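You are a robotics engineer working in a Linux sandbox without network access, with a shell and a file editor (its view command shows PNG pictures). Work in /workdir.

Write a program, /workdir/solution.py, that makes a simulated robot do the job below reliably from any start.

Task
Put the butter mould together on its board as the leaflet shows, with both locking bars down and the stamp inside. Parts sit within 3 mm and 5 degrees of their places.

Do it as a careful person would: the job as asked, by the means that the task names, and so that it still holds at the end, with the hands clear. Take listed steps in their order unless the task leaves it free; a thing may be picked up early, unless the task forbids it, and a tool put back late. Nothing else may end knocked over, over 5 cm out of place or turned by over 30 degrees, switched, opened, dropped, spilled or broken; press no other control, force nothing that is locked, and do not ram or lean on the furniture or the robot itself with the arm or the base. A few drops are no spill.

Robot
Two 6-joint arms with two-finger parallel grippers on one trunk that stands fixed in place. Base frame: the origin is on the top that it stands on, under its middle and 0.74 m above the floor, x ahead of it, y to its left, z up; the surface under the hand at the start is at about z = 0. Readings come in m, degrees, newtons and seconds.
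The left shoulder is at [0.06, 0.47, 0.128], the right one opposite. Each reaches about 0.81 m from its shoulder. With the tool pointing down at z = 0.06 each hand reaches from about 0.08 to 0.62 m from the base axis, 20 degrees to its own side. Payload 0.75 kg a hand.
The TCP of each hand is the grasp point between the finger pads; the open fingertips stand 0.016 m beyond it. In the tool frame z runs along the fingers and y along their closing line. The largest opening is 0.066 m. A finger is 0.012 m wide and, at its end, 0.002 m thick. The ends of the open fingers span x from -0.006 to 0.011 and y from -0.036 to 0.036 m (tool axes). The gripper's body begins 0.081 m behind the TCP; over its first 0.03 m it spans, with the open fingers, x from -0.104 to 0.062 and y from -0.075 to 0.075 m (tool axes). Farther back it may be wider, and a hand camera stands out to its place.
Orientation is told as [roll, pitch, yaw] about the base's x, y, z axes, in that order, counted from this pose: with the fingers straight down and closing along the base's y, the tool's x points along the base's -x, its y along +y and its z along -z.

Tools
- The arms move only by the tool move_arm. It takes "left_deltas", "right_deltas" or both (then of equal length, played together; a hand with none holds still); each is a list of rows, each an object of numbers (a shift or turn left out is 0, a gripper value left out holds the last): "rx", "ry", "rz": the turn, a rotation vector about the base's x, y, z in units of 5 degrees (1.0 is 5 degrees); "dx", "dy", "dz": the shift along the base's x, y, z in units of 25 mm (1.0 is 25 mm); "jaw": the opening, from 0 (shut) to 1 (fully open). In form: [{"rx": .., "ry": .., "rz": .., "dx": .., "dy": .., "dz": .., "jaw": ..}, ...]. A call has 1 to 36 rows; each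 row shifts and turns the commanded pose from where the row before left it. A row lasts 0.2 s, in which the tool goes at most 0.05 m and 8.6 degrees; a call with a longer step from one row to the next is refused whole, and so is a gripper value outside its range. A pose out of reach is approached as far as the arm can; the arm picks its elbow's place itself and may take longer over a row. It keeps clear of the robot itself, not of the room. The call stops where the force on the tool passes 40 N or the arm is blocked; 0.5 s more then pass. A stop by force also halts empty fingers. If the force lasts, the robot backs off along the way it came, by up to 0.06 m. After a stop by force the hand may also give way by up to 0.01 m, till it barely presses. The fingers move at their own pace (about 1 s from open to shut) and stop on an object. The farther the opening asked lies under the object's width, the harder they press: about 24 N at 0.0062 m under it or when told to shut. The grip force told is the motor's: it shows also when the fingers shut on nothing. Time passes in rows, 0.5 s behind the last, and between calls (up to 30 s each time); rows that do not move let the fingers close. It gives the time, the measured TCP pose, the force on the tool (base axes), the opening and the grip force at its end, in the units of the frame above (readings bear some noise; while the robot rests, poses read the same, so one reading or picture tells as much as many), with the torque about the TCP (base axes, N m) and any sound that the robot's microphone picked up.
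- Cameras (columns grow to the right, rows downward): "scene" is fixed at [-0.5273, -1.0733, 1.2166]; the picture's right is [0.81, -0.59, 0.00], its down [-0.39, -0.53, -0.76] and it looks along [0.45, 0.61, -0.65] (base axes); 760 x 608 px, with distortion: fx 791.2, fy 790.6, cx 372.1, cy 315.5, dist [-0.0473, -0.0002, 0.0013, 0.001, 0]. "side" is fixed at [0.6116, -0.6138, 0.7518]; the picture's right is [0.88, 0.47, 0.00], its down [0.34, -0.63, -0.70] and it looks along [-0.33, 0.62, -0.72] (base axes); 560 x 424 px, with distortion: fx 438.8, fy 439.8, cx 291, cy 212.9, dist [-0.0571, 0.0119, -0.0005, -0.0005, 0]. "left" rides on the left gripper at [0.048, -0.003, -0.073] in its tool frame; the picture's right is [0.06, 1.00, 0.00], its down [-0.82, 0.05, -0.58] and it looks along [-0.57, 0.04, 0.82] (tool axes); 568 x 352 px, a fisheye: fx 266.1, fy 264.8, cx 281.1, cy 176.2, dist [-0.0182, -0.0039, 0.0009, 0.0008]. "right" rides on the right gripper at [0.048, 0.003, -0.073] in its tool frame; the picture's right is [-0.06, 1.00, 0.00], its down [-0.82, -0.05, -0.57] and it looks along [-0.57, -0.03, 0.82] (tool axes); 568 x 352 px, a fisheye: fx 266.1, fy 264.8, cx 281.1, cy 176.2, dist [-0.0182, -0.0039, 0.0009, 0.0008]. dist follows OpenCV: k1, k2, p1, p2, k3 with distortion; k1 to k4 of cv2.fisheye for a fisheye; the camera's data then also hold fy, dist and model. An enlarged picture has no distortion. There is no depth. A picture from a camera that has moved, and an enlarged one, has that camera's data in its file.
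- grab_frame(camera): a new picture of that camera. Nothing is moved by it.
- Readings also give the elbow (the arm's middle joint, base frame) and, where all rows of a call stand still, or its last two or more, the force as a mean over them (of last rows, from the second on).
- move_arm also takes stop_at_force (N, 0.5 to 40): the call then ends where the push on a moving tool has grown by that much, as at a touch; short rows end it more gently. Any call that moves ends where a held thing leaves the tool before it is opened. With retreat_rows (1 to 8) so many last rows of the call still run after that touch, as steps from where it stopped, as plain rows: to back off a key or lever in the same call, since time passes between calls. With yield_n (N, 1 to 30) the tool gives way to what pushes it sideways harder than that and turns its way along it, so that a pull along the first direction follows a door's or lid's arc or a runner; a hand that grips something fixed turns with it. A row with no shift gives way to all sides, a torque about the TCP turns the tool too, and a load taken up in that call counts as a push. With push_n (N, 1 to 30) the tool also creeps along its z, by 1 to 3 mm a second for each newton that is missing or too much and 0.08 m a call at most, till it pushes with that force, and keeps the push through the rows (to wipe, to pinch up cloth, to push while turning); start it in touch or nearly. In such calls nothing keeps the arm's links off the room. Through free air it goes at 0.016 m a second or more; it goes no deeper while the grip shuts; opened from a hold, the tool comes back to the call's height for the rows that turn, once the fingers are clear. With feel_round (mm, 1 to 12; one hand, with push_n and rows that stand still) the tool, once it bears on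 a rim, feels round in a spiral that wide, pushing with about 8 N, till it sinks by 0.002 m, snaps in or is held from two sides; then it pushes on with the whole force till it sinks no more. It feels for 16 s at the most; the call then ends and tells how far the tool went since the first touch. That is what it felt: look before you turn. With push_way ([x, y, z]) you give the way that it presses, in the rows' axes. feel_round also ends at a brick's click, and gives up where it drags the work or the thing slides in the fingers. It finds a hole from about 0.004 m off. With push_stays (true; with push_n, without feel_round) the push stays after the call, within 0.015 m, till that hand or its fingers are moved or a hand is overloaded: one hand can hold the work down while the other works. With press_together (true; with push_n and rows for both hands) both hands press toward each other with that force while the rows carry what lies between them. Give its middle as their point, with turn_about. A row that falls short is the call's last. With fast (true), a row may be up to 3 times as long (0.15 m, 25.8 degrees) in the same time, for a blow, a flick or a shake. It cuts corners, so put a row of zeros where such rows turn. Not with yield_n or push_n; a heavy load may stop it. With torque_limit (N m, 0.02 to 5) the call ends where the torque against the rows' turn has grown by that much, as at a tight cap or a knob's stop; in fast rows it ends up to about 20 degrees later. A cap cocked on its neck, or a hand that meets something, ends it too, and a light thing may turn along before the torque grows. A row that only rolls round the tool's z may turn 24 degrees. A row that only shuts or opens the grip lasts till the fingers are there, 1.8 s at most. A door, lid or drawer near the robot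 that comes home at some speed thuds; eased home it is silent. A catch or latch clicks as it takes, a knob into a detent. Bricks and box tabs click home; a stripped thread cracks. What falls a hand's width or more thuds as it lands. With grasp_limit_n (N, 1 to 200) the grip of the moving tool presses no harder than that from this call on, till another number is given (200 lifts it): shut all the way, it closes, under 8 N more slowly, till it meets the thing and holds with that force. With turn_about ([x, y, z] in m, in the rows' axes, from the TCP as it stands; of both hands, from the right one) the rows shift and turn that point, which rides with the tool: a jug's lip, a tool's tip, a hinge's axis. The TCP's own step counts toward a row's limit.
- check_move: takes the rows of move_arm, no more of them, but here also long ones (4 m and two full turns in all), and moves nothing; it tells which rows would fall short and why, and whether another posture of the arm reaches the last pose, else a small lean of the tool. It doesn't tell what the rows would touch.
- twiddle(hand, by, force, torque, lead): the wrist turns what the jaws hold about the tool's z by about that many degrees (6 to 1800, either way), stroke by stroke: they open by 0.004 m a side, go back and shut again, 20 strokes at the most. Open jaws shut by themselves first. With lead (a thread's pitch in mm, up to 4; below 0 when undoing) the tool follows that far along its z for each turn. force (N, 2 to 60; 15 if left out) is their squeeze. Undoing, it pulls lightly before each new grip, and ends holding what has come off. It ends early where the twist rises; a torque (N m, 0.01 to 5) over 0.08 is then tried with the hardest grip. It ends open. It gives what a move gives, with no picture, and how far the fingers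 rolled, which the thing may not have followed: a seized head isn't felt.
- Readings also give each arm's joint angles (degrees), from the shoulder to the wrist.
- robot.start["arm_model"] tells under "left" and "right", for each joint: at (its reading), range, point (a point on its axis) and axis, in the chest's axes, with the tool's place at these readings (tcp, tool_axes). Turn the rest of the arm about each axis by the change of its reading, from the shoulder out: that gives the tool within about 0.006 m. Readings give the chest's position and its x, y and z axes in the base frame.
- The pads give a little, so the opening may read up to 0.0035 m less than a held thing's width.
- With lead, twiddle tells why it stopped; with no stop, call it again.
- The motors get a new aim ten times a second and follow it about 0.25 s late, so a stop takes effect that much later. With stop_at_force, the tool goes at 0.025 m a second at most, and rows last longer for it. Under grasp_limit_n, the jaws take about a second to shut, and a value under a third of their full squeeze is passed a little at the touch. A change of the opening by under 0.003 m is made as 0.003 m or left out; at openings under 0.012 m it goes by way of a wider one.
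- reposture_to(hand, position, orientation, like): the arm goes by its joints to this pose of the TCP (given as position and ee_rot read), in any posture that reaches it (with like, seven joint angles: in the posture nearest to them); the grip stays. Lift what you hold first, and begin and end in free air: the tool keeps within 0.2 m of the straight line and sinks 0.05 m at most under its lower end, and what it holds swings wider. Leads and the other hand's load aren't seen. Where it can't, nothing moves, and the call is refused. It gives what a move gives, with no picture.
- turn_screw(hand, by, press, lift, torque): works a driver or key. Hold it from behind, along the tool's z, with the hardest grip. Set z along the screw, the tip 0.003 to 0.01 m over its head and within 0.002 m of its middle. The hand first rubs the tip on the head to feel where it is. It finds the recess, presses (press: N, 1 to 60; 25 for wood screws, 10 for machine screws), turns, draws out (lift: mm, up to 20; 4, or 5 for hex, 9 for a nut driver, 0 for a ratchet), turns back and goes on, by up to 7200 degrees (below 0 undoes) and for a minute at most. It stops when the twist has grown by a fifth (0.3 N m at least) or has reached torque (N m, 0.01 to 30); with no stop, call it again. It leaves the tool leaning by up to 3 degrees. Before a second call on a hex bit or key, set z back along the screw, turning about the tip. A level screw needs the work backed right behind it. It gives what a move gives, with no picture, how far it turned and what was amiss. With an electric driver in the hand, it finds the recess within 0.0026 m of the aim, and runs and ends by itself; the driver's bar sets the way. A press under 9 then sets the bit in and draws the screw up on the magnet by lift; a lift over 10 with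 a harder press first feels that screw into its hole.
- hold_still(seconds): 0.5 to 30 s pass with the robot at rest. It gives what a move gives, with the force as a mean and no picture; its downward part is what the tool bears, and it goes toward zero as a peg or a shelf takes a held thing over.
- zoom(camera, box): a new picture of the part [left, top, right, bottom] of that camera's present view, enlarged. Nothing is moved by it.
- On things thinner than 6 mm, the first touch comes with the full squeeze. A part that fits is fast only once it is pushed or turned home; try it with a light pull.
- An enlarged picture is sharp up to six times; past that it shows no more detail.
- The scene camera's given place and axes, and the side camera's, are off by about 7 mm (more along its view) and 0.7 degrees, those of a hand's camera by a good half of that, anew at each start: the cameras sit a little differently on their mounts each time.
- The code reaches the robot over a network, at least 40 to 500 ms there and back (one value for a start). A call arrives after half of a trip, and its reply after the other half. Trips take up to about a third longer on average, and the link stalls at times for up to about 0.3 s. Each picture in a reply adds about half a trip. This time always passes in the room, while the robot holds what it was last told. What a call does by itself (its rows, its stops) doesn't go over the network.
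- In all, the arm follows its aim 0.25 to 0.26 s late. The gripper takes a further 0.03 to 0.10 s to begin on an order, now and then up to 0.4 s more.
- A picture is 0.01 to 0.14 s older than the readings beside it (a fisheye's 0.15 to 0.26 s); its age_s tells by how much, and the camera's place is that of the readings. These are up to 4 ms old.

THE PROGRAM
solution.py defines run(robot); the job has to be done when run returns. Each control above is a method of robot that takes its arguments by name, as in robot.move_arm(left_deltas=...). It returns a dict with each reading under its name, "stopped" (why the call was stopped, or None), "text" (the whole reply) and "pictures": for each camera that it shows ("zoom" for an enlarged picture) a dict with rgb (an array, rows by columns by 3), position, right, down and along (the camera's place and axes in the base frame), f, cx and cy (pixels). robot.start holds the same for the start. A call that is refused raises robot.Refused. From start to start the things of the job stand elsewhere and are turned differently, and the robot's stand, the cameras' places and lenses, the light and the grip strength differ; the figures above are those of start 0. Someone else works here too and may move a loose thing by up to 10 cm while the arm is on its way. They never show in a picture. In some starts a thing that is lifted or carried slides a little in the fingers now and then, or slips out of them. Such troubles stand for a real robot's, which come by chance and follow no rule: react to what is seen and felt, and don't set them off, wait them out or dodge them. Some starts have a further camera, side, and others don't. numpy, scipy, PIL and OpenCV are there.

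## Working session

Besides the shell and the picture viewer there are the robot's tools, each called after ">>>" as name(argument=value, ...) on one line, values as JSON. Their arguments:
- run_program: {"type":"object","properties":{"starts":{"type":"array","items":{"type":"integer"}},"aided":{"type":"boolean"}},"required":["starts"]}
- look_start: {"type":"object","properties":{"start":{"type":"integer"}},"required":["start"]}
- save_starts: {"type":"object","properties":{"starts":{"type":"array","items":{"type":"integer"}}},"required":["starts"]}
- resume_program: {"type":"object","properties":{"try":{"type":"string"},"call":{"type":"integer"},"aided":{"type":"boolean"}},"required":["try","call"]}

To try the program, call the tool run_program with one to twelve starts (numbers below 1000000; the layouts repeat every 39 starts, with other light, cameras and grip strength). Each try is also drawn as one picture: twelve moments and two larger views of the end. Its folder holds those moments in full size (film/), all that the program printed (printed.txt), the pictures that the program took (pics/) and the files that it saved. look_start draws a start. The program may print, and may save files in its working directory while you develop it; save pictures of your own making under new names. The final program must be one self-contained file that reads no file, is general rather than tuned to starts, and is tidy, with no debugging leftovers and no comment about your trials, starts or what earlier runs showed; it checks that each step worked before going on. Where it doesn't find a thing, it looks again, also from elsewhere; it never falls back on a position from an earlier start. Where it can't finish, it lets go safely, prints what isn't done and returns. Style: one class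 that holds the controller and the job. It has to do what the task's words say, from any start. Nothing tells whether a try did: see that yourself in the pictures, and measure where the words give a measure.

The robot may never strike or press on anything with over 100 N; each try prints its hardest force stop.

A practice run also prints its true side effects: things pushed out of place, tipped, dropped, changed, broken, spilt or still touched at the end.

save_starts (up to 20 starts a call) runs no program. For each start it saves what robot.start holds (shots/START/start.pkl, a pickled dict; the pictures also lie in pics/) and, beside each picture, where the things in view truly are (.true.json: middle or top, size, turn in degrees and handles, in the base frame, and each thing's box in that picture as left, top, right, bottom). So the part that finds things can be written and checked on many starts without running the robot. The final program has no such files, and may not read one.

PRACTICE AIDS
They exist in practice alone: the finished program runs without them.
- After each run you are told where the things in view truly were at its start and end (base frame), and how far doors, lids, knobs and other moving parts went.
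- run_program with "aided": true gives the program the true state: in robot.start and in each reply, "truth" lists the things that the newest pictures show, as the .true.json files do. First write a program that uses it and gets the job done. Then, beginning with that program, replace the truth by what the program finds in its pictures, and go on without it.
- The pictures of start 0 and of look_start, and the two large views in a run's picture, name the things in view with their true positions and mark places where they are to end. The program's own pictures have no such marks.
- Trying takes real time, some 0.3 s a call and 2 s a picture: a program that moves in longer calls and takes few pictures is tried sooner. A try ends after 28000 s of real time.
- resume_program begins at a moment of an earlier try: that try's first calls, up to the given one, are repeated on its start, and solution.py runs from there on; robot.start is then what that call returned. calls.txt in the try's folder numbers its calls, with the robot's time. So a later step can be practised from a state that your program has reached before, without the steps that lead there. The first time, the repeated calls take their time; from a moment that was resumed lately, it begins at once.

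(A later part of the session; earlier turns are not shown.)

```bash
cd /workdir && cat src/d_motion.py
```

```text
    # ---- The arms ----

    @staticmethod
    def read_pose(reply, name):
        T = pose(reply[name + "_position"])
        T[:3, :3] = Rotation.from_euler("xyz", reply[name + "_ee_rot"], degrees=True).as_matrix()
        return T @ DOWN

    def take_readings(self, reply):
        for arm in self.arms:
            arm.read = self.read_pose(reply, arm.name)
            arm.opening = reply[arm.name + "_grip_width"]
            arm.force = np.array(reply[arm.name + "_wrist_force"])
            self.update(arm)

    def update(self, arm):
        """Works out from the reading where the tool, its camera and the held part truly are."""
        arm.tool = twisted(arm.read, self.bias_slopes(arm, arm.read) @ arm.bias)
        arm.eye.T, arm.eye.doubt = arm.tool @ arm.mount, spread(8, 3)
        if arm.last_look is not None:
            way = twist(arm.last_look, arm.read)
            way = min(np.linalg.norm(way[:3]) + 0.1 * np.linalg.norm(way[3:]), 0.4)
            arm.eye.doubt = spread(0.5 + 10 * way, 0.15 + 2.5 * way)
        if arm.held:
            arm.held.T = arm.tool @ arm.grip

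    @staticmethod
    def linkage(arm, T):
        """The arm's posture, elbow up, with the tool at the pose T."""
        wrist = T[:3, 3] - HAND * T[:3, 2]
        out = wrist - arm.shoulder
        span, radial, up = np.linalg.norm(out), unit(out * [1, 1, 0]), np.array([0, 0, 1.0])
        rise = np.arcsin(out[2] / span) + np.arccos(min(1, (UPPER_ARM ** 2 + span ** 2 - FOREARM ** 2) / (2 * UPPER_ARM * span)))
        elbow = arm.shoulder + UPPER_ARM * (np.cos(rise) * radial + np.sin(rise) * up)
        forearm, hinge = unit(wrist - elbow), np.array([-radial[1], radial[0], 0])
        pitch = unit(np.cross(forearm, T[:3, 2]))
        return Record(
            span=span, bend=np.arccos(forearm @ T[:3, 2]), roll=np.arctan2(-pitch @ T[:3, 0], pitch @ T[:3, 1]),
            elbow=elbow, wrist=wrist, axes=np.array([up, hinge, hinge, forearm, pitch, T[:3, 2]]),
            pivots=np.array([arm.shoulder, arm.shoulder, elbow, wrist, wrist, wrist]))

    def bias_slopes(self, arm, T):
        """How the tool is displaced by errors of the six joints, of its own set, and of the arm's place."""
        link = self.linkage(arm, T)
        slopes = np.zeros((6, 12))
        slopes[:, :6] = np.c_[np.cross(link.axes, T[:3, 3] - link.pivots), link.axes].T
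        slopes[3:, 6:9], slopes[:3, 9:] = T[:3, :3], np.eye(3)
        return slopes

    def learn_bias(self, arm, tool):
        """Takes in that the tool was seen at this pose."""
        slopes = self.bias_slopes(arm, arm.read)
        weights = np.r_[[0.5 * DEG] * 3, [1 * DEG] * 3, [0.4 * DEG] * 3, [8 * MM] * 3] ** 2
        miss = twist(arm.read, tool) - slopes @ arm.bias
        arm.bias = arm.bias + weights * (slopes.T @ np.linalg.solve(slopes * weights @ slopes.T, miss))
        arm.last_look = arm.read
        self.update(arm)

    def reading_for(self, arm, tool):
        read = tool
        for _ in range(3):
            read = twisted(tool, -self.bias_slopes(arm, read) @ arm.bias)
        return read

    def joint_moves(self, arm, move):
        return np.linalg.solve(self.bias_slopes(arm, arm.read)[:, :6], move)

    @staticmethod
    def rows_for(moves):
        return [dict(zip(("dx", "dy", "dz", "rx", "ry", "rz"), map(float, move / spread(25, 5)))) for move in moves]

    def send(self, arm, moves, opening=None):
        """Plays the moves, one row each, and keeps track of the joints' play."""
        rows, before = self.rows_for(moves), arm.read
        if opening is not None:
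            rows[0]["jaw"] = float(np.clip(opening / FULL_OPENING, 0, 1))
        for at in range(0, len(rows), 36):
            reply = self.robot.move_arm(**{arm.name + "_deltas": rows[at:at + 36]})
            self.take_readings(reply)
            if arm.held and arm.opening < arm.hold.width - 5 * MM:
                self.lose(arm)
            if reply["stopped"]:
                raise LookupError(reply["stopped"])
        asked = self.joint_moves(arm, moves[-1])
        moved = asked if len(moves) > 1 else self.joint_moves(arm, twist(before, arm.read))
        arm.slack = np.where(np.abs(moved) > 0.15 * DEG, np.sign(moved) * PLAY, np.clip(arm.slack + asked - moved, -PLAY, PLAY))

    def lose(self, arm):
        part, arm.held = arm.held, None
        self.forget(part)
        raise LookupError(f"the {part.kind} slipped out of the fingers")

    def take_up(self, arm, move):
        """What has to be added to a move to take up the play of the joints that it turns."""
        joints = self.joint_moves(arm, move)
        share = np.clip(np.abs(joints) / (0.08 * DEG) - 0.3, 0, 1)
        return self.bias_slopes(arm, arm.read)[:, :6] @ (share * (np.sign(joints) * PLAY - arm.slack))

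    def nudge(self, arm, move, opening=None):
        self.send(arm, [move + self.take_up(arm, move)], opening)

    def follow(self, arm, tools, opening=None, pace=15 * MM):
        """Leads the tool through the poses, by at most pace in a row."""
        moves, last = [], arm.read
        for tool in tools:
            read = self.reading_for(arm, tool)
            move, last = twist(last, read), read
            count = int(max(np.linalg.norm(move[:3]) / pace, np.linalg.norm(move[3:]) / (8.4 * DEG))) + 1
            moves += [move / count] * count
        self.send(arm, [self.take_up(arm, moves[0])] + moves, opening)

    def set_fingers(self, arm, opening):
        self.send(arm, [np.zeros(6)], opening)

    def settle(self, arm, tool, within, opening=None):
        """Brings the soft arm to a pose nearby, to within the given shifts and turns if it can."""
        if opening or (np.abs(twist(arm.tool, tool)) > within).any():
            self.follow(arm, [tool], opening)
        for _ in range(4):
            miss = twist(arm.tool, tool)
            if (np.abs(miss) < within).all() or np.abs(miss[:3]).max() > 20 * MM or np.abs(miss[3:]).max() > 5 * DEG:
                break
            self.nudge(arm, miss * np.where(np.abs(miss) < within / 2, 0, 0.8))
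        return bool((np.abs(twist(arm.tool, tool)) < 3 * within).all())

    # ---- Keeping clear ----

    def obstacles(self, *except_for):
        """Boxes (way into their frame, low corner, high corner) round all that the arm must not touch."""
        boxes = [(inv(part.T), *box) for part in without(self.parts, except_for) for box in self.models[part.kind].hull]
        boxes += [(inv(upright(0, 0, 0, turn)), np.array([-0.044, -0.044, 0]), np.array([0.044, 0.044, 0.085]))
                  for turn in (0, np.pi / 4)]
        boxes.append((inv(MAST), np.array([-0.03, -0.025, 0]), np.array([0.03, 0.025, 0.7])))
        for other in self.arms:
            boxes.append((pose(-other.shoulder), np.array([-0.065, -0.065, -0.13]), np.array([0.065, 0.065, 0.05])))
            boxes.append((pose(-other.shoulder), np.array([-0.21, -0.1, -0.13]), np.array([0.1, 0.1, -0.09])))
        if self.leaflet is not None:
            front = self.leaflet @ pose(turn=(0, LEAFLET_LEAN, 0))
            boxes.append((inv(front), np.array([0, -0.215, 0]), np.array([0.06, 0.215, 0.31])))
            boxes.append((inv(self.leaflet), np.array([0.15, -0.215, 0]), np.array([0.2, 0.215, 0.265])))
            boxes.append((inv(self.wall), np.array([0, -1, 0]), np.array([0.3, 1, 1])))
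        return boxes

    @staticmethod
    def clearance(poses, boxes, points):
        """For each pose, how near the points that it carries come to a box."""
        poses = np.array(poses)
        points = points @ poses[:, :3, :3].transpose(0, 2, 1) + poses[:, None, :3, 3]
        nearest = np.full(len(poses), np.inf)
        for back, low, high in boxes:
            inside = carry(back, points)
            beyond = np.maximum(low - inside, inside - high)
            distance = np.linalg.norm(np.maximum(beyond, 0), axis=2) + np.minimum(beyond.max(2), 0)
            nearest = np.minimum(nearest, distance.min(1))
        return nearest

    def hand_clearance(self, tools, boxes, load=None):
        """For each pose of the tool, how near the hand comes to the table, or it or its load to a box."""
        points = self.hand_points if load is None else np.r_[self.hand_points, load]
        return np.minimum(self.clearance(tools, boxes, points), [carry(tool, self.hand_points)[:, 2].min() for tool in tools])

    @staticmethod
    def crowding(clearance):
        return (np.maximum(25 * MM - clearance, 0) / (12 * MM)) ** 2 + 20 * (clearance < 4 * MM)

    def strain(self, arm, tool):
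        """How awkward a pose is for the arm, counting the mishaps that it had there; over 100 out of reach."""
        link = self.linkage(arm, twisted(tool, -self.bias_slopes(arm, tool) @ arm.bias))
        roll = max(abs(link.roll), abs(self.to_polar(arm, tool)[3]))
        off_mast = np.hypot(*carry(inv(MAST), np.linspace(link.elbow, link.wrist, 12))[:, :2].T).min()
        beyond = max(max(0.17 - link.span, link.span - 0.596, 0.07 - off_mast) / (10 * MM),
                     max(20 * DEG - link.bend, link.bend - 121 * DEG, roll - 166 * DEG, off_down(tool) - 75 * DEG) / (5 * DEG))
        if beyond > 0:
            return 100 + 20 * beyond
        mishaps = sum((np.abs(twist(tool, other)) < spread((25, 25, 100), 12)).all() for other in arm.mishaps)
        return (max(link.span - 0.55, 0) / 0.02) ** 2 + (roll / (160 * DEG)) ** 6 + (max(0.11 - off_mast, 0) / 0.015) ** 2 + 8 * mishaps

    @staticmethod
    def to_polar(arm, tool):
        """Bearing and distance from the shoulder, height, the hand's roll, and its lean in two ways."""
        out = tool[:3, 3] - arm.shoulder
        bearing, level = np.arctan2(out[1], out[0]), tool @ DOWN
        lean_x, lean_y, yaw = Rotation.from_matrix(level[:3, :3]).as_euler("xyz")
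        return np.array([bearing, np.hypot(*out[:2]), tool[2, 3], (yaw - bearing + np.pi) % (2 * np.pi) - np.pi, lean_x, lean_y])

    @staticmethod
    def from_polar(arm, polar):
        bearing, distance, height, roll, lean_x, lean_y = polar
        outward = np.array([np.cos(bearing), np.sin(bearing), 0])
        tool = pose(arm.shoulder * [1, 1, 0] + outward * distance + [0, 0, height])
        tool[:3, :3] = Rotation.from_euler("xyz", [lean_x, lean_y, bearing + roll]).as_matrix()
        tool = tool @ DOWN
        wrist = tool[:3, 3] - HAND * tool[:3, 2] - arm.shoulder
        tool[:3, 3] -= outward * max(0, np.hypot(*wrist[:2]) - np.sqrt(0.596 ** 2 - wrist[2] ** 2))
        return tool

    def route(self, arm, goal):
        """A way to the goal over the parts: straight on, or drawn in toward the shoulder, and bent till it is clear."""
        load = carry(arm.grip, self.models[arm.held.kind].body) if arm.held else FINGER_POINTS
        height = TRAVEL_HEIGHT - min((np.r_[load, self.hand_points] @ T[2, :3]).min() for T in (arm.tool, goal))
        start, end, boxes = self.to_polar(arm, arm.tool), self.to_polar(arm, goal), self.obstacles(arm.held)
        step = np.array([4 * DEG, 35 * MM, 30 * MM, 8 * DEG, 6 * DEG, 6 * DEG])

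        def way_by(corners):
            corners[:, 2] = np.clip(corners[:, 2], height, 0.36)
            stops = np.vstack([start, corners, end])
            tools = [self.from_polar(arm, polar) for a, b in zip(stops, stops[1:])
                     for polar in np.linspace(a, b, int(np.ceil(np.abs((b - a) / step).max())) + 1)[1:]] or [goal]
            costs = self.crowding(self.hand_clearance(tools, boxes, load) - 8 * MM)
            costs += [self.strain(arm, tool) / 5 for tool in tools]
            clear = all(cost < 1 or tool[2, 3] < height - 5 * MM for cost, tool in zip(costs, tools))
            return Record(corners=corners, tools=tools, cost=costs.sum() + 0.1 * len(tools), clear=clear)

        def drawn_in(aside, distance, early, late):
            corners = np.array([start, start, end, end])
            corners[:2, 0] += aside * DEG
            corners[1:3, 1] = distance
            corners[1:3, 3:] = start[3:] + np.outer((early, late), end[3:] - start[3:])
            return corners

        def bent(corners):
            corners, (first, last) = corners.copy(), np.sort(self.random.integers(0, 4, 2))
            corners[first:last + 1] += self.random.normal(size=6) * (self.random.random(6) < 0.3) * step * [2, 2, 1.5, 6, 2, 2]
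            return corners

        best = way_by(np.linspace(start, end, 4))
        for plan in [*lattice((0, -8, 8), (0.28, 0.36), (0, 1), (1, 0))] + [None] * 120:
            if not best.clear:
                best = min(best, way_by(bent(best.corners) if plan is None else drawn_in(*plan)), key=lambda way: way.cost)
        return best.tools

    def travel(self, arm, goal, opening=None):
        """Goes to the goal by a way in which the robot finds no hindrance."""
        for _ in range(3):
            tools = self.route(arm, goal)
            checked = tools[::-(len(tools) // 36 + 1)][::-1]
            reads = [arm.read] + [self.reading_for(arm, tool) for tool in checked]
            reply = self.robot.check_move(**{arm.name + "_deltas": self.rows_for(map(twist, reads, reads[1:]))})
            hindrance = re.search(r"\(row (\d+): (?!the arm is stretched)", reply["text"])
            if hindrance:
                arm.mishaps.append(checked[int(hindrance[1]) - 1])
                continue
            self.follow(arm, tools, opening, pace=45 * MM)
            if (np.abs(twist(arm.tool, tools[-1])) < spread(35, 8)).all():
                return
            break
        arm.mishaps.append(goal)
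        raise LookupError(f"the {arm.name} arm finds no way")

    def park(self, arm):
        goal = self.from_polar(arm, [np.sign(arm.shoulder[1]) * 5 * DEG, 0.26, 0.24, 0, 0, 0])
        if np.linalg.norm(twist(arm.tool, goal)[:3]) > 0.05:
            self.travel(arm, goal)
```

```bash
cd /workdir && cat src/c_vision.py src/e_look.py
```

```text
    # ---- Models and pictures ----

    @staticmethod
    def build_model(kind):
        """A part as solid boxes, and points along its edges with the two faces that meet there."""
        size, cuts = SHAPES[kind]
        low, high = np.array([-size[0] / 2, -size[1] / 2, 0]), np.array([size[0] / 2, size[1] / 2, size[2]])
        cuts = [np.sort(cut, axis=1) for cut in cuts]
        grid = [np.unique([low[a], high[a]] + [v for cut in cuts for v in cut[a]]) for a in range(3)]
        middles = np.stack(np.meshgrid(*[(g[1:] + g[:-1]) / 2 for g in grid], indexing="ij"), -1)
        solid = np.ones(middles.shape[:3], bool)
        for cut in cuts:
            solid &= ~((middles > cut[:, 0]) & (middles < cut[:, 1])).all(-1)
        boxes = [[[g[i + k] for g, i in zip(grid, cell)] for k in (0, 1)] for cell in np.argwhere(solid)]
        rows, axes = [], np.eye(3)
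        for a, b, c in ((0, 1, 2), (1, 2, 0), (2, 0, 1)):
            cells = np.pad(solid, 1).transpose(a, b, c)
            for j, k in itertools.product(range(len(grid[b])), range(len(grid[c]))):
                at = 0
                for around, stretch in itertools.groupby(tuple(q.ravel()) for q in cells[1:-1, j:j + 2, k:k + 2]):
                    start, at = at, at + len(list(stretch))
                    if sum(around) not in (1, 3):
                        continue
                    convex = sum(around) == 1
                    signs = (np.array(divmod(around.index(convex), 2)) * 2 - 1) * (-1 if convex else 1)
                    first, last = grid[a][start] + 1.5, grid[a][at] - 1.5
                    edge = rows[-1][-1] + 1 if rows else 0
                    for t in np.linspace(first, last, max(3, int((last - first) / 3))):
                        point = axes[a] * t + axes[b] * grid[b][j] + axes[c] * grid[c][k]
                        rows.append(np.r_[point * MM, axes[a], axes[b] * signs[0], axes[c] * signs[1], convex, edge])
        hull, straight = [(low, high)], len(rows)
        if kind == "stamp":
            hull += [((-r, -r, z0), (r, r, z1)) for r, z0, z1 in STAMP_HANDLE]
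            boxes += [((-r * a, -r * b, z0), (r * a, r * b, z1)) for r, z0, z1 in STAMP_HANDLE
                      for a, b in ((0.9, 0.4), (0.7, 0.7), (0.4, 0.9))]
            radius, bottom, top = STAMP_HANDLE[-1]
            for (z, up), k in itertools.product(((bottom, -1), (top, 1)), range(36)):
                out, along = upright(0, 0, 0, k * 10 * DEG)[:3, :2].T
                rows.append(np.r_[(out * radius + [0, 0, z]) * MM, along, out, 0, 0, up, 1, rows[-1][-1] + (k % 6 == 0)])
        rows = np.array(rows)
        return Record(
            size=np.array(size) * MM, boxes=np.array(boxes) * MM, hull=np.array(hull) * MM,
            body=np.vstack([box_points(*box, 20) for box in hull]) * MM, point=rows[:, :3], along=rows[:, 3:6],
            face1=rows[:, 6:9], face2=rows[:, 9:12], convex=rows[:, 12] > 0, edge=rows[:, 13].astype(int),
            bevel=np.where(np.arange(len(rows)) < straight, BEVEL, KNOB_BEVEL) * rows[:, 12])

    @staticmethod
    def make_view(picture, eye):
        """Sorts a picture's pixels into wood, table, paper and robot."""
        rgb = (picture["rgb"] * eye.gains).astype(np.float32)
        r, g, b = cv2.split(cv2.GaussianBlur(rgb, (0, 0), 0.7))
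        tones = cv2.merge([(r + g + b) / 3, 1.5 * (r - g)])
        r, g, b = cv2.split(cv2.GaussianBlur(rgb, (0, 0), 1.0))
        red, blue = (r - g) / (r + g + 6), (g - b) / (g + b + 6)
        wood = (red > 0.025) & (red + blue > 0.12)
        table = (red < -0.05) & (blue > 0.02)
        dark = (~wood & ~table & (g < 100) | (g < 40) & (np.abs(red) < 0.08)).astype(np.uint8)
        robot = cv2.dilate(cv2.morphologyEx(dark, cv2.MORPH_OPEN, np.ones((5, 5))), np.ones((7, 7))) > 0
        return Record(eye=eye, f=picture["f"], centre=np.array([picture["cx"], picture["cy"]]), rgb=rgb,
                               size=np.array(rgb.shape[1::-1]), tones=tones, wood=wood, table=table, robot=robot,
                               paper=~wood & ~table & (g > 100))

    def snap(self, eye, shares):
        """An enlarged picture of a part of the camera's view, given in shares of its width and height."""
        box = np.clip(shares, 0, 1) * np.tile(eye.first["rgb"].shape[1::-1], 2)
        reply = self.robot.zoom(camera=eye.name, box=[int(round(v)) for v in box])
        return self.make_view(reply["pictures"]["zoom"], eye)

    def snap_around(self, eye, centre, radius):
        """A fixed camera's picture of a ball round the centre, or None where that is out of its view."""
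        first, local = eye.first, carry(inv(eye.T), np.asarray(centre))
        size = np.array(first["rgb"].shape[1::-1])
        middle = (local[:2] / local[2] * first["f"] + [first["cx"], first["cy"]]) / size
        if local[2] < 0.1 or np.abs(middle - 0.5).max() > 0.5:
            return None
        half = np.clip(radius / local[2] * first["f"] / size[0], 1 / 12, 1 / 2)
        middle = np.clip(middle, half, 1 - half)
        return self.snap(eye, np.r_[middle - half, middle + half])

    @staticmethod
    def project(view, points):
        local = carry(inv(view.eye.T), points)
        return local[..., :2] / np.maximum(local[..., 2:], 1e-3) * view.f + view.centre, local

    # ---- Fitting the models to the pictures ----

    def ray_hits(self, origin, points, parts):
        """Where the rays from origin through the points first enter a part; 1 is at the point."""
        first = np.full(len(points), np.inf)
        for part in parts:
            back, boxes = inv(part.T), self.models[part.kind].boxes
            start = carry(back, origin)
            step = 1 / (carry(back, points) - start + 1e-12)
            a, b = (boxes[:, 0].min(0) - start) * step, (boxes[:, 1].max(0) - start) * step
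            near = np.flatnonzero(np.minimum(a, b).max(1) < np.maximum(a, b).min(1))
            if len(near):
                a, b = (boxes[:, 0, None] - start) * step[near], (boxes[:, 1, None] - start) * step[near]
                enter, leave = np.minimum(a, b).max(2), np.maximum(a, b).min(2)
                first[near] = np.minimum(first[near], np.where((enter < leave) & (enter > 0), enter, np.inf).min(0))
        return first

    def visible_edges(self, view, part, parts):
        """The part's edge points that this view shows. Free ones are on its outline, with no part behind."""
        model, R, origin = self.models[part.kind], part.T[:3, :3], view.eye.T[:3, 3]
        point = carry(part.T, model.point)
        uv, local = self.project(view, point)
        sight = unit(origin - point)
        n1, n2 = model.face1 @ R.T, model.face2 @ R.T
        facing = np.sort([(n1 * sight).sum(1), (n2 * sight).sum(1)], axis=0).T
        keep = np.where(model.convex, facing[:, 1], facing[:, 0]) > 0
        keep = np.flatnonzero(keep & (local[:, 2] > 0.02) & (uv > 6).all(1) & (uv < view.size - 7).all(1))
        keep = keep[~view.robot[uv[keep, 1].astype(int), uv[keep, 0].astype(int)]]
        point, sight, n1, n2, facing, local, convex, bevel = (
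            x[keep] for x in (point, sight, n1, n2, facing, local, model.convex, model.bevel))
        reach = np.linalg.norm(local, axis=1)
        across = np.cross(model.along[keep] @ R.T, sight)
        seen = np.linalg.norm(across, axis=1) > 0.25
        across = unit(across) * np.where(((n1 + n2) * across).sum(1) < 0, -1, 1)[:, None]
        outline = convex & (facing[:, 0] <= 0)
        beside = point + across * (outline * 2.5 * reach / view.f)[:, None]
        hit, hit_beside = np.split(self.ray_hits(origin, np.r_[point + (n1 + n2) * 0.1 * MM, beside], parts), 2)
        seen &= (hit > 1 - 0.3 * MM / reach) & (hit_beside > 1 - 1.5 * MM / reach) & (outline | (bevel <= BEVEL))
        point += bevel[:, None] * (np.where(outline[:, None], across, unit(n1 + n2)) - n1 - n2)
        return Record(
            view=view, part=part, point=carry(inv(part.T), point[seen]), edge=model.edge[keep][seen],
            normal=unit((across @ view.eye.T[:3, :3])[seen, :2]), scale=view.f / local[seen, 2],
            outline=outline[seen], free=(outline & np.isinf(hit_beside))[seen])

    def match_edges(self, e, span):
        """Looks across each edge point, as far as span pixels, for the step in brightness or from wood to table."""
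        e.uv = self.project(e.view, carry(e.part.T, e.point))[0]
        steps = np.arange(-np.ceil(span) - 2, np.ceil(span) + 2.01, 0.5)
        line = e.uv[:, None] + steps[:, None] * e.normal[:, None]
        tangent = e.normal[:, None, ::-1] * [1, -1]
        profile = sum(cv2.remap(e.view.tones, (line + k * tangent).astype(np.float32), None, cv2.INTER_LINEAR,
                                borderMode=cv2.BORDER_REPLICATE) for k in (-1.5, 0, 1.5)) / 3
        slope = (profile[:, 3:] + profile[:, 2:-1] - profile[:, 1:-2] - profile[:, :-3]) / 2
        by_colour = e.free & (sample(e.view.paper.astype(np.float32), line[:, -1]) < 0.5)
        strength = np.where(by_colour[:, None], np.maximum(-slope[..., 1], 0), np.linalg.norm(slope, axis=2))
        middle, at = strength[:, 1:-1], (steps[4:-1] + steps[1:-4]) / 2
        peak = (middle >= strength[:, :-2]) & (middle > strength[:, 2:]) & (middle > 2)
        best = (peak * np.minimum(middle, 25) * np.exp(-(at / span) ** 2)).argmax(1)
        rows = np.arange(len(best))
        before, e.strength, after = (strength[rows, best + k] for k in range(3))
        e.miss = at[best] + 0.25 * (before - after) / np.minimum(before - 2 * e.strength + after, -1e-6)
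        e.found = peak[rows, best] & (np.abs(e.miss) <= span)
        e.target = e.uv + e.normal * e.miss[:, None]
        return e

    def edges_of(self, views, parts):
        everything = list(parts) + without(self.parts, parts)
        edges = [self.visible_edges(view, part, everything) for view in views for part in parts]
        return [e for e in edges if len(e.point)]

    def adjust(self, views, parts, ties, spans):
        """Moves cameras and parts till the models' edges lie on the pictures' edges.

        Each tie (body, base, expected, doubt) frees a body and holds it near an expected pose, which
        counts from the base, or from the table where that is None. Gives the matched edges.
        """
        bodies = list(dict.fromkeys(tie[0] for tie in ties))
        columns = {body: slice(6 * k, 6 * k + 6) for k, body in enumerate(bodies)}
        for index, span in enumerate(spans):
            if index % 2 == 0:
                edges = self.edges_of(views, parts)
            for e in edges:
                self.match_edges(e, span)
            for step in range(3):
                terms = [self.edge_term(e, span, span / (2 + 2 * step)) for e in edges]
                terms += [self.tie_term(*tie) for tie in ties]
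                H, g = np.eye(6 * len(bodies)) * 1e-6, np.zeros(6 * len(bodies))
                for miss, weight, slopes in terms:
                    slopes = [(columns[body], J) for body, J in slopes if body in columns]
                    for rows, J in slopes:
                        g[rows] += J.T @ (weight * miss)
                        for cols, K in slopes:
                            H[rows, cols] += J.T @ (K * weight[:, None])
                for body, move in zip(bodies, -np.linalg.solve(H, g).reshape(-1, 6)):
                    body.T = body.T @ pose(move[:3], move[3:])
        return [self.match_edges(e, 2.5) for e in self.edges_of(views, parts)]

    def edge_term(self, e, span, width):
        view, part = e.view, e.part
        uv, local = self.project(view, carry(part.T, e.point))
        miss = ((uv - e.target) * e.normal).sum(1)
        slope = np.c_[e.normal, -(e.normal * local[:, :2]).sum(1) / local[:, 2]] * (view.f / local[:, 2:])
        own = slope @ view.eye.T[:3, :3].T @ part.T[:3, :3]
        sigma = np.hypot(0.3, 0.12 * MM * e.scale) * np.where(e.outline, 1, 2) + 0.1 * max(span - 3, 0)
        weight = (e.found & (e.free | (span <= 4))) * np.minimum(e.strength / 8, 1) / sigma ** 2
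        weight /= np.sqrt(np.maximum(np.bincount(e.edge)[e.edge], 3))
        weight /= (1 + (miss / np.maximum(1.5 * sigma, width)) ** 2) ** 2
        return miss, weight, [(view.eye, -np.c_[slope, np.cross(local, slope)]), (part, np.c_[own, np.cross(e.point, own)])]

    @staticmethod
    def tie_term(body, base, expected, doubt):
        home = expected if base is None else base.T @ expected
        slopes = [(body, np.kron(np.eye(2), home[:3, :3].T @ body.T[:3, :3]))]
        if base is not None:
            J = np.kron(np.eye(2), -expected[:3, :3].T)
            J[:3, 3:] = -expected[:3, :3].T @ np.cross(np.eye(3), carry(inv(base.T), body.T[:3, 3])).T
            slopes.append((base, J))
        return gap(home, body.T), doubt ** -2.0, slopes

    @staticmethod
    def support(edges, part, least=12):
        """The share of the part's visible outline that the pictures bear out."""
        edges = [e for e in edges if e.part is part]
        good = sum((e.outline & e.found & (np.abs(e.miss) < 1 + 0.2 * MM * e.scale)).sum() for e in edges)
        return good / max(sum(e.outline.sum() for e in edges), least)

    def turn_eye(self, view, parts, limit):
        """Turns a camera by up to limit, so that the parts' outlines lie between wood and table."""
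        edges = self.edges_of([view], parts)
        if sum(e.free.sum() for e in edges) < 20:
            return
        uv = np.vstack([self.project(view, carry(e.part.T, e.point[e.free]))[0] for e in edges])
        normal = np.vstack([e.normal[e.free] for e in edges])
        step = limit / 7
        margin = max(2.0, step * view.f)
        wood, table = (cv2.GaussianBlur(mask.astype(np.float32), (0, 0), margin / 2)
                       for mask in (view.wood, view.table + 0.6 * view.paper))
        turns = lattice(np.arange(-7, 8), np.arange(-7, 8), np.arange(-6, 7, 2)) * step
        matrices = Rotation.from_rotvec(turns).as_matrix()

        def seen(image, side):
            rays = np.c_[(uv + side * margin * normal - view.centre) / view.f, np.ones(len(uv))] @ matrices
            return sample(image, rays[..., :2] / rays[..., 2:] * view.f + view.centre)

        score = (seen(wood, -1) * seen(table, 1)).mean(1)
        best = np.argmax(score * (1 - 0.15 * (turns ** 2).sum(1) / limit ** 2))
        if score[best] > 0.2:
            view.eye.T = view.eye.T @ pose(turn=turns[best])

    def find_mount(self, arm):
        """Finds where the camera truly sits on the hand, from the open fingers in its picture."""
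        view = self.snap(arm.eye, NEAR)
        corners = np.array(FINGER_OUTLINE) * MM + [0, arm.opening / 2, 0]
        point = np.vstack([np.linspace(a, b, n + 2)[1:-1] for a, b, n in zip(corners, corners[1:], (30, 0, 10, 30))])
        along = np.repeat(np.diff(corners, axis=0), (30, 0, 10, 30), axis=0)
        point, along = np.r_[point, point * [1, -1, 1]], np.r_[along, -along * [1, -1, 1]]
        brightness = np.log(view.rgb.mean(2) + 20)
        shift = np.zeros(3)
        for step, count in ((2.0, 8), (0.7, 4), (0.25, 4), (0.1, 3)):
            margin = 1 + 2 * step
            image = cv2.GaussianBlur(brightness, (0, 0), margin / 2)
            shifts = shift + lattice(*[np.arange(-count, count + 1) * step * MM] * 3)
            local = (point - arm.mount[:3, 3] - shifts[:, None]) @ arm.mount[:3, :3]
            uv = local[..., :2] / local[..., 2:] * view.f + view.centre
            normal = unit(np.cross(local, along @ arm.mount[:3, :3])[..., :2])
            inside, outside = (sample(image, uv + side * margin * normal, np.nan) for side in (-1, 1))
            contrast = np.nan_to_num(np.tanh(2 * (outside - inside)))
            shift = shifts[contrast.sum(1).argmax()]
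        arm.mount = pose(shift) @ arm.mount
        self.update(arm)

    # ---- Looking ----

    def grounded(self, kind, T):
        """The pose, raised or lowered till the part touches the table."""
        return raised(T, -carry(T, self.models[kind].body)[:, 2].min())

    def squared(self, kind, T):
        """The nearest pose in which the part has a face on the table."""
        axis = np.abs(T[2, :3]).argmax()
        turn = unit(np.cross(T[:3, axis] * np.sign(T[2, axis]), [0, 0, 1])) * tilt_of(T, axis)
        return self.grounded(kind, twisted(T, np.r_[0, 0, 0, turn]))

    def tie(self, part, leeway=1, board=None):
        """What is known of a part's pose before a look: it is held, set in the mould, leans, or rests on the table."""
        for arm in self.arms:
            if arm.held is part:
                slide = gap(np.eye(4), arm.grip @ arm.hold.T)
                expected = pose(slide[:3] * [1, 0, 1], slide[3:] * [0, 1, 0]) @ inv(arm.hold.T)
                pinched = np.abs(arm.hold.T[:3, 1]) > 0.7
                doubt = spread(2, 2) if part.kind == "stamp" else spread(2 - 1.6 * pinched, 0.45 + 1.55 * pinched)
                return part, arm.eye, inv(arm.mount) @ expected, doubt
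        if part.seat is not None:
            return part, board or self.board, part.seat, spread((0.6, 0.6, 0.2), (0.6, 0.1, 0.4))
        vertical = np.abs(part.T[2, :3]) > np.cos(3 * DEG)
        if not vertical.any():
            return part, None, self.grounded(part.kind, part.T), spread(2 * leeway, 2 * leeway)
        doubt = spread(np.where(vertical, 0.05, leeway), np.where(vertical, 0.7 * leeway, 0.05))
        return part, None, self.squared(part.kind, part.T), doubt

    def find_in_hand(self, arm, views):
        """Searches for the held part where it may have slid to between the fingers."""
        part, tool, first, best = arm.held, arm.eye.T @ inv(arm.mount), arm.grip, (0.6, arm.grip)
        for turn, x, z in lattice((0, -12, 12, -25, 25), (0, -8, 8), (0, 8, 16)):
            arm.grip = pose((x * MM, 0, z * MM), (0, turn * DEG, 0)) @ first
            part.T = tool @ arm.grip
            support = self.support(self.adjust(views, [part], [self.tie(part)], WIDE_SPANS), part)
            best = max(best, (support, inv(tool) @ part.T), key=lambda fit: fit[0])
            if support > 0.88:
                break
        arm.grip, part.T = best[1], tool @ best[1]

    def look(self, arm, centre, zooms=(NEAR,), fixed=False):
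        """Fits the hand's camera, and the parts near the centre, to new pictures. Gives the matched edges."""
        views, held, doubt = [self.snap(arm.eye, shares) for shares in zooms], arm.held, arm.eye.doubt
        parts = [part for part in without(self.parts, [held]) if np.hypot(*(part.T[:2, 3] - centre[:2])) < 0.25 or part is self.board]
        ties = [(arm.eye, None, arm.eye.T, doubt)] + [self.tie(part) for part in parts]
        if doubt[3] > 0.5 * DEG:
            self.turn_eye(views[0], parts, 3 * doubt[3])
        if held:
            held.T = arm.eye.T @ inv(arm.mount) @ arm.grip
            parts, ties = parts + [held], ties + [self.tie(held)]
        edges = self.adjust(views, parts, ties, WIDE_SPANS if doubt[3] > 0.5 * DEG else WIDE_SPANS[2:])
        if held and self.support(edges, held) < 0.75:
            self.find_in_hand(arm, views)
            ties[-1] = self.tie(held)
            edges = self.adjust(views, parts, ties, WIDE_SPANS[2:])
        placed = sum(e.outline.sum() for e in edges if e.part is not held and self.support(edges, e.part) > 0.5) > 20
        if fixed:
            others = [view for view in (self.snap_around(eye, centre, 0.16) for eye in self.fixed) if view]
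            ties += [(view.eye, None, view.eye.T, view.eye.doubt) for view in others]
            edges = self.adjust(views + others, parts, ties, (8, 5, 4, 3, 2, 2) if placed else (28, 20) + WIDE_SPANS)
            placed = placed or self.support([e for e in edges if e.view in others], held) > 0.6
        if held and self.support(edges, held) > 0.5:
            arm.grip = arm.mount @ inv(arm.eye.T) @ held.T
        if placed:
            self.learn_bias(arm, arm.eye.T @ inv(arm.mount))
        self.update(arm)
        return edges
```

```bash
cd /workdir && cat src/f_survey.py src/g_job.py
```

```text
    # ---- Finding the parts ----

    def cover(self, view, parts, margin=0):
        """The pixels that the parts take up, grown or shrunk by a margin in pixels."""
        mask = np.zeros(view.wood.shape, np.uint8)
        for part in parts:
            for low, high in self.models[part.kind].hull:
                uv, local = self.project(view, carry(part.T, box_points(low, high, 30 * MM)))
                if (local[:, 2] > 0.02).any():
                    cv2.fillConvexPoly(mask, cv2.convexHull(np.round(uv[local[:, 2] > 0.02]).astype(np.int32)), 1)
        return (cv2.dilate if margin > 0 else cv2.erode)(mask, np.ones((2 * abs(margin) + 1,) * 2)) > 0

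    def values_at(self, view, image, points):
        uv, local = self.project(view, points)
        return sample(image.astype(np.float32), uv) * (local[..., 2] > 0.02)

    def from_above(self, view, image, height):
        """A picture's values at the cells of the map, at a height over the table."""
        return self.values_at(view, image, lattice(MAP_X, MAP_Y, [height])).reshape(len(MAP_X), -1)

    @staticmethod
    def rectangles(evidence, length, width, least):
        """The poses, the best first, at which a rectangle of the map is filled and its surroundings are not."""
        half = int(np.hypot(length, width) / 2 / CELL) + 4
        offsets = lattice(*[np.arange(-half, half + 1) * CELL] * 2, [0])
        yaws = np.linspace(0, np.pi, int(length / CELL), endpoint=False)
        scores = []
        for yaw in yaws:
            beyond = (np.abs(carry(upright(0, 0, 0, -yaw), offsets)[:, :2]) - [length / 2, width / 2]).max(1) / CELL
            inside, ring = np.clip(-beyond, 0, 1), np.clip(1.5 - np.abs(beyond - 2), 0, 1)
            scores.append(cv2.filter2D(evidence, -1, (inside / inside.sum() - ring / ring.sum()).reshape(2 * half + 1, -1)))
        score, turn = np.max(scores, axis=0), np.argmax(scores, axis=0)
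        peaks = np.argwhere((score > least) & (score == cv2.dilate(score, np.ones((9, 9)))))
        peaks = sorted(map(tuple, peaks), key=lambda peak: -score[peak])
        return [upright(MAP_X[i], MAP_Y[j], 0, yaws[turn[i, j]]) for i, j in peaks[:4]]

    def patches(self, view, size):
        """Poses on the table at which a box would fill a patch of wood that nothing known explains."""
        image = 1.0 * (view.wood & ~self.cover(view, self.parts)) - view.table
        evidence = np.min([self.from_above(view, image, share * size[2]) for share in (0.1, 0.35, 0.65, 0.9)], axis=0)
        return self.rectangles(np.minimum(evidence, 2 * self.table - 1), size[0], size[1], 0.9)

    def guesses(self, view, part):
        """The poses that a lost part may have. One that was seen before may have fallen over since."""
        model = self.models[part.kind]
        turns = [upright(0, 0, 0, turn) for turn in (0, np.pi)[:1 + (part.kind == "side")]]
        spots = self.patches(view, model.size)
        if part is self.board:
            return [max(T, T @ upright(0, 0, 0, np.pi), key=lambda way: way[:3, 0] @ part.T[:3, 0]) for T in spots]
        poses = [T @ turn for T in spots for turn in turns]
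        if part.T is None:
            return poses
        middle, boxes = np.array([0, 0, model.size[2] / 2]), self.obstacles()
        centres = [raised(T, middle[2]) for T in spots[:2]]
        centres += [raised(T, model.size[1] / 2) for T in self.patches(view, model.size[[0, 2, 1]])[:2]]
        for centre, turn, sign, roll in itertools.product(centres, turns, (-1, 1), (FALLEN[part.kind],) + LEANING):
            T = centre @ turn @ pose(turn=(sign * roll * DEG, 0, 0)) @ pose(-middle)
            sight = centre[:3, 3] - view.eye.T[:3, 3]
            T = pose(sight * (self.grounded(part.kind, T)[2, 3] - T[2, 3]) / sight[2]) @ T
            if roll not in LEANING or abs(self.clearance([T], boxes, model.body)[0]) < 10 * MM:
                poses.append(T)
        return poses + [self.squared(part.kind, part.T)]

    def assess(self, view, group, T):
        """Fits a part, with those that it carries, to the picture from a guess. Gives (quality, pose)."""
        moved = 0 if group[0].T is None else min(np.linalg.norm((T - group[0].T)[:2, 3]), 0.07)
        group = [Record(kind=part.kind, seat=part.seat, T=T if part.seat is None else T @ part.seat) for part in group]
        vertical = np.abs(T[2, :3]) > 0.999
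        doubt = spread(10 - 7 * vertical, 0.1 + 8 * vertical) if vertical.any() else spread(6, 8)
        ties = [(group[0], None, T, doubt)] + [self.tie(part, board=group[0]) for part in group[1:]]
        edges = self.adjust([view], group, ties, (10, 7, 5, 3, 2, 2))
        unknown = ~self.cover(view, self.parts, 1)
        inner, around = self.cover(view, group, -2), self.cover(view, group, 4) & ~self.cover(view, group, 2)
        uv, local = self.project(view, carry(group[0].T, self.models[group[0].kind].body))
        shown = ((uv > 0) & (uv < view.size) & (local[:, 2:] > 0.02)).all(1).mean() * share_of(unknown & ~view.robot, inner)
        flaws = share_of(~view.wood, inner & unknown & ~view.robot) + share_of(view.wood & unknown, around)
        unlikely = (share_of(view.table, around) < 0.3) + 0.02 * (not vertical.any()) + 0.3 * moved * (T[2, 2] < 0.999)
        return self.support(edges, group[0]) - 0.8 * flaws - max(0.75 - shown, 0) / 2 - unlikely, group[0].T

    def discover(self, view):
        """Takes in the lost parts that the picture shows, the surest first."""
        while True:
            options = []
            for part in {part.kind: part for part in self.lost if part.seat is None}.values():
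                group = [part] + [other for other in self.lost if part is self.board and other.seat is not None]
                options += [(*self.assess(view, group, T), group) for T in self.guesses(view, part)]
            quality, T, group = max(options, key=lambda option: option[0], default=(0, None, None))
            if quality < 0.84:
                return
            for part in group:
                part.T = T if part.seat is None else T @ part.seat
            self.parts, self.lost = self.parts + group, without(self.lost, group)

    def find_seated(self, view):
        """Takes in a part that was lost above its place and has dropped into it."""
        for part in [part for part in self.lost if part.T is not None and self.board in self.parts]:
            for seat in self.free_seats(part.kind):
                trial = Record(kind=part.kind, T=self.board.T @ seat, seat=seat)
                if part in self.lost and (np.abs(gap(trial.T, part.T)) < spread((30, 30, 150), 45)).all():
                    if self.support(self.adjust([view], [trial], [self.tie(trial)], (3, 2)), trial, 30) > 0.85:
                        part.T, part.seat = trial.T, seat
                        self.parts, self.lost = self.parts + [part], without(self.lost, [part])

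    def forget(self, part):
        """Counts a part as lost, and with the board all that it carries."""
        part.seat = None
        gone = [other for other in self.parts if other is part or part is self.board and other.seat is not None]
        self.parts, self.lost = without(self.parts, gone), self.lost + gone

    def drop_absent(self, view):
        """Forgets the parts in whose place the picture shows the table."""
        for part in without(self.parts, [arm.held for arm in self.arms]):
            inner = self.cover(view, [part], -2) & ~view.robot
            if part in self.parts and inner.sum() > 150 and share_of(view.table, inner) > (0.1 if part is self.board else 0.35):
                self.forget(part)

    def align(self, view, doubt):
        """Fits a camera to the parts that are known. Gives whether it shows enough of them."""
        eye, start, parts = view.eye, view.eye.T, without(self.parts, [arm.held for arm in self.arms])
        self.turn_eye(view, parts, 3 * np.hypot(doubt[3], doubt[0] / start[2, 3]))
        edges = self.adjust([view], parts, [(eye, None, start, doubt)], WIDE_SPANS)
        aligned = sum(e.outline.sum() * (self.support(edges, e.part) > 0.6) for e in edges) > 50
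        if not aligned:
            eye.T = start
        return aligned

    def scan(self):
        """Takes a round of pictures with all cameras and searches them. Gives the views that could be placed."""
        missed = [part.T[:3, 3] * [1, 1, 0] for part in self.lost if part.T is not None and self.parts]
        close = [arm.eye for arm in self.arms if arm.eye.doubt[3] < 0.7 * DEG
                 and any(np.hypot(*(place - arm.tool[:3, 3])[:2]) < 0.15 for place in missed)]
        eyes = list(dict.fromkeys(close + self.fixed[:1] + [arm.eye for arm in self.arms] + self.fixed))
        priors, known, views = [(eye, None, eye.T, eye.doubt) for eye in eyes], list(self.parts), []
        for eye in eyes:
            if eye in self.fixed:
                balls = [(place, 0.18) for place in missed[:2]] + [((0.22, y, 0), 0.4) for y in (0, -0.3, 0.3)]
                pictures = [self.snap_around(eye, *ball) for ball in balls]
            else:
                pictures = [self.snap(eye, shares) for shares in (WIDE, NEAR)]
            for view in filter(None, pictures):
                placed = any(other.eye is eye for other in views)
                if placed or self.align(view, eye.doubt + spread(0 if known else 15, 0)) or eye in close + self.fixed[:1]:
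                    views.append(view)
                    self.drop_absent(view)
                    self.find_seated(view)
                    self.discover(view)
                    ties = [self.tie(part, 1 if part in known else 30) for part in self.parts]
                    self.adjust(views, self.parts, priors + ties, (5, 3, 2, 2))
        for eye in self.fixed:
            if len(self.parts) > 3 and any(view.eye is eye for view in views):
                eye.doubt = spread(1, 0.05)
        for arm in self.arms:
            if any(view.eye is arm.eye for view in views):
                self.learn_bias(arm, arm.eye.T @ inv(arm.mount))
        return views

    def find_leaflet(self, views):
        """The leaflet stands on the part of the table where the cameras see paper and none sees the table."""
        table = np.max([self.from_above(view, view.table, 0) for view in views], axis=0) > 0.5
        paper = np.max([self.from_above(view, view.paper | view.wood, 0) for view in views], axis=0)
        outline = max(cv2.findContours(table.astype(np.uint8), cv2.RETR_EXTERNAL, cv2.CHAIN_APPROX_SIMPLE)[0], key=cv2.contourArea)
        within = cv2.fillConvexPoly(np.zeros(table.shape, np.uint8), cv2.convexHull(outline), 1)
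        self.table = within.astype(np.float32)
        width, depth = LEAFLET_FOOT
        for T in self.rectangles(np.where(table, -1, paper * within).astype(np.float32), width, depth, 0.8)[:1]:
            back = np.sign(T[:2, 1] @ (T[:2, 3] - self.board.T[:2, 3]))
            front = T @ upright(0, -back * depth / 2, 0, back * np.pi / 2)
            options = np.array([front @ upright(x * MM, y * MM, 0, yaw * DEG) for x, y, yaw in lattice(
                np.arange(-12, 13, 4), np.arange(-60, 61, 5), np.arange(-3, 4))])
            score = 0
            for margin, weight in ((-5 * MM, -2), (5 * MM, 1)):
                rim = np.r_[lattice([0], np.linspace(-0.48, 0.48, 10) * width, [-margin]),
                            lattice([0], [-width / 2 - margin, width / 2 + margin], np.linspace(0.01, 0.2, 8))]
                points = carry(pose(turn=(0, LEAFLET_LEAN, 0)), rim) @ options[:, :3, :3].transpose(0, 2, 1) + options[:, None, :3, 3]
                score += weight * sum(self.values_at(view, view.table, points).sum(1) for view in views)
            self.leaflet = options[score.argmax()]
            self.wall = upright(0, 0, 0, np.round(yaw_of(front) / (np.pi / 2)) * np.pi / 2)
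            self.wall[:3, 3] = self.wall[:3, 0] * (lattice(MAP_X, MAP_Y, [0])[within.ravel() > 0] @ self.wall[:3, 0]).max()

    def survey(self):
        """Finds the lost parts and the leaflet, looking from more places as long as something is missing."""
        stations = [(arm, None) for arm in self.arms[:1]] + [(arm, bearing * DEG) for bearing in (50, 85, 20, 115) for arm in self.arms]
        for arm, bearing in [(None, None)] + stations:
            if arm:
                for other in self.arms:
                    if other is not arm or bearing is None:
                        self.park(other)
            if bearing is not None:
                goal = self.from_polar(arm, [-np.sign(arm.shoulder[1]) * bearing, 0.27, 0.2, 0, 0, 0])
                if self.stance(arm, [goal], self.obstacles(arm.held)) > 1:
                    continue
                self.travel(arm, goal)
            views = self.scan()
            if self.leaflet is None and self.board in self.parts:
                self.find_leaflet(views + [self.snap(self.fixed[0], WIDE)])
            if not self.lost and (self.leaflet is not None or arm):
                return
        raise RuntimeError("cannot find the " + " and the ".join(part.kind for part in self.lost))

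    # ---- Planning ----

    def holds(self, kind, T):
        """The ways to hold a part that rests at the pose T, with the turns in which it can then be set down.

        A part that lies flat is taken by its edges and stood on end. One that stands on end is
        taken aslant by its faces and stood upright. Only an upright one is taken to its place.
        """
        _, thickness, height = self.models[kind].size
        frame, width, depth, behind = pose((0, 0, GRIP_HEIGHT[kind] * MM)), GRIP_WIDTH[kind] * MM, 60 * MM, 0
        turns, tilts, shifts, rests = (0, 180), (24, 32, 40, 48, 56), (0, -20, 20), [np.eye(4)]
        if T[2, 2] > 0.75:
            turns, tilts, depth = range(0, 360, 30 if kind == "stamp" else 180), (0, 8, 16, 24, 32), 46 * MM
            shifts = {"side": (0, -25, 25), "bar": (0, -10, 10)}.get(kind, (0,))
        elif kind == "stamp":
            turns, tilts, shifts = (90, 270), (56, 64, 72), (0,)
        elif tilt_of(T, 0) > 45 * DEG:
            up = np.sign(T[2, 1])
            frame = pose((0, up * (1.5 * MM - thickness / 2), height / 2), (-up * np.pi / 2, 0, 0))
            width, depth, behind, tilts = height, 30 * MM, 16 * MM, (18, 26, 34, 40)
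            shifts = {"end": (-20, 20), "bar": (0, -10, 10)}.get(kind, (0,))
            rests = [self.grounded(kind, pose(turn=(0, sign * np.pi / 2, 0))) for sign in (-1, 1)]
        holds = [Record(T=frame @ upright(shift * MM, 0, 0, turn * DEG) @ pose(turn=(0, tilt * DEG, 0)) @ raised(DOWN, behind),
                        cost=2 * bool(shift), width=width, depth=depth, rests=rests, seats=T[2, 2] > 0.75)
                 for turn in turns for tilt in {*tilts, *np.negative(tilts)} for shift in shifts]
        boxes = [(np.eye(4), *box) for box in self.models[kind].hull]
        room = self.clearance([hold.T for hold in holds], boxes, self.hand_points[self.hand_points[:, 2] < -59 * MM])
        return [hold for hold, free in zip(holds, room)
                if free > 4 * MM and max(carry(rest @ hold.T, self.hand_points)[:, 2].min() for rest in rests) > 6 * MM]

    def stance(self, arm, tools, boxes, load=None):
        """The cost of working at the first of the poses, coming from the others. The camera had best see the table."""
        cost = (off_down(tools[0]) / (17 * DEG)) ** 2 + (max(off_down(tools[0] @ arm.mount) - 60 * DEG, 0) / (12 * DEG)) ** 2
        strain = max(self.strain(arm, tool) for tool in tools)
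        return np.inf if strain >= 100 else cost + strain + self.crowding(self.hand_clearance(tools, boxes, load).min())

    def pick_options(self, part, T):
        """The ways (cost, arm, hold) to take a part that rests at the pose T."""
        boxes = self.obstacles(part)
        options = [(hold.cost + self.stance(arm, [T @ hold.T, withdrawn(T, hold.T, 0.04)], boxes, FINGER_POINTS), arm, hold)
                   for hold in self.holds(part.kind, T) for arm in self.arms]
        return sorted((option for option in options if option[0] < 60), key=lambda option: option[0])

    def best_move(self, part, options, goals, lift):
        """The cheapest (cost, arm, hold, goal) that brings the part from one of the options to one of the goals."""
        best, boxes = (np.inf, None, None, None), self.obstacles(part)
        for (cost, arm, hold), goal in itertools.product(options, goals):
            if cost < best[0]:
                total = cost + self.stance(arm, [goal @ hold.T, withdrawn(goal, hold.T, lift)], boxes)
                best = min(best, (total, arm, hold, goal), key=lambda option: option[0])
        return best

    def free_seats(self, kind):
        """The poses on the board in which a part would fill an empty place: only a side has one way round."""
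        taken = [part.seat[:3, 3] for part in self.parts if part.kind == kind and part.seat is not None]
        seats = [upright(x * MM, y * MM, z * MM, (turn + more) * DEG) for x, y, z, turn in PLACES[kind]
                 for more in (0, 180)[:1 + (kind != "side")]]
        return [seat for seat in seats if not any(np.allclose(seat[:3, 3], place) for place in taken)]

    def relay(self, part, options, goals, lift):
        """A move that sets the part down on a free spot, from where one of the arms gets it on toward a goal."""
        hold, on_table = options[0][2], cv2.erode(self.table, np.ones((31, 31)), borderValue=0)
        cells = lattice(MAP_X, MAP_Y)[on_table.ravel() > 0]
        far = np.max([np.linalg.norm(cells - arm.shoulder[:2], axis=1) for arm in self.arms], axis=0)
        chosen = self.random.choice(np.flatnonzero(far < 0.8), 1500)
        spots = [upright(*cells[k], 0, self.random.uniform(0, 2 * np.pi)) @ hold.rests[k % len(hold.rests)] for k in chosen]
        room = self.clearance(spots, self.obstacles(part), self.models[part.kind].body)
        cramped = np.maximum(0.06 - room, 0) + np.maximum((0.14 if hold.seats else 0.22) - np.hypot(*cells[chosen].T), 0)
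        order = np.argsort(np.maximum(far[chosen], 0.52 if hold.seats else 0.7) + 2 * cramped)
        best = (np.inf, None, None, None)
        for index in order[room[order] > 0.02][:150]:
            first = self.best_move(part, options, [spots[index]], 0.04)
            total = first[0] + self.crowding(room[index] / 2)
            if total < best[0]:
                onward = self.pick_options(part, spots[index]) or [(np.inf, None, None)]
                total += self.best_move(part, onward, goals, lift)[0] if spots[index][2, 2] > 0.5 else onward[0][0]
                best = min(best, (total, *first[1:]), key=lambda option: option[0])
            if best[0] < 1.5:
                break
        return best

    def plan(self, kind):
        """The next move for a part of this kind: (part, arm, hold, goal, seat). A relay has no seat."""
        goals, lift = [self.board.T @ seat for seat in self.free_seats(kind)], ENTRIES[kind][0][0] * MM + 0.01
        loose = [(arm.held, [(0, arm, Record(**{**vars(arm.hold), "T": inv(arm.grip)}))]) for arm in self.arms if arm.held] or [
            (part, self.pick_options(part, part.T)) for part in self.parts if part.kind == kind and part.seat is None]
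        moves = [(self.best_move(part, [option for option in options if option[2].seats], goals, lift), part, options)
                 for part, options in loose if options]
        for (cost, arm, hold, goal), part, options in sorted(moves, key=lambda move: move[0][0]):
            if cost > 6:
                other = self.relay(part, options, goals, lift)
                if other[0] + 5 < cost:
                    return (part, *other[1:], None)
            if arm:
                return part, arm, hold, goal, inv(self.board.T) @ goal
        raise RuntimeError(f"no arm can bring the {kind} to its place")
```

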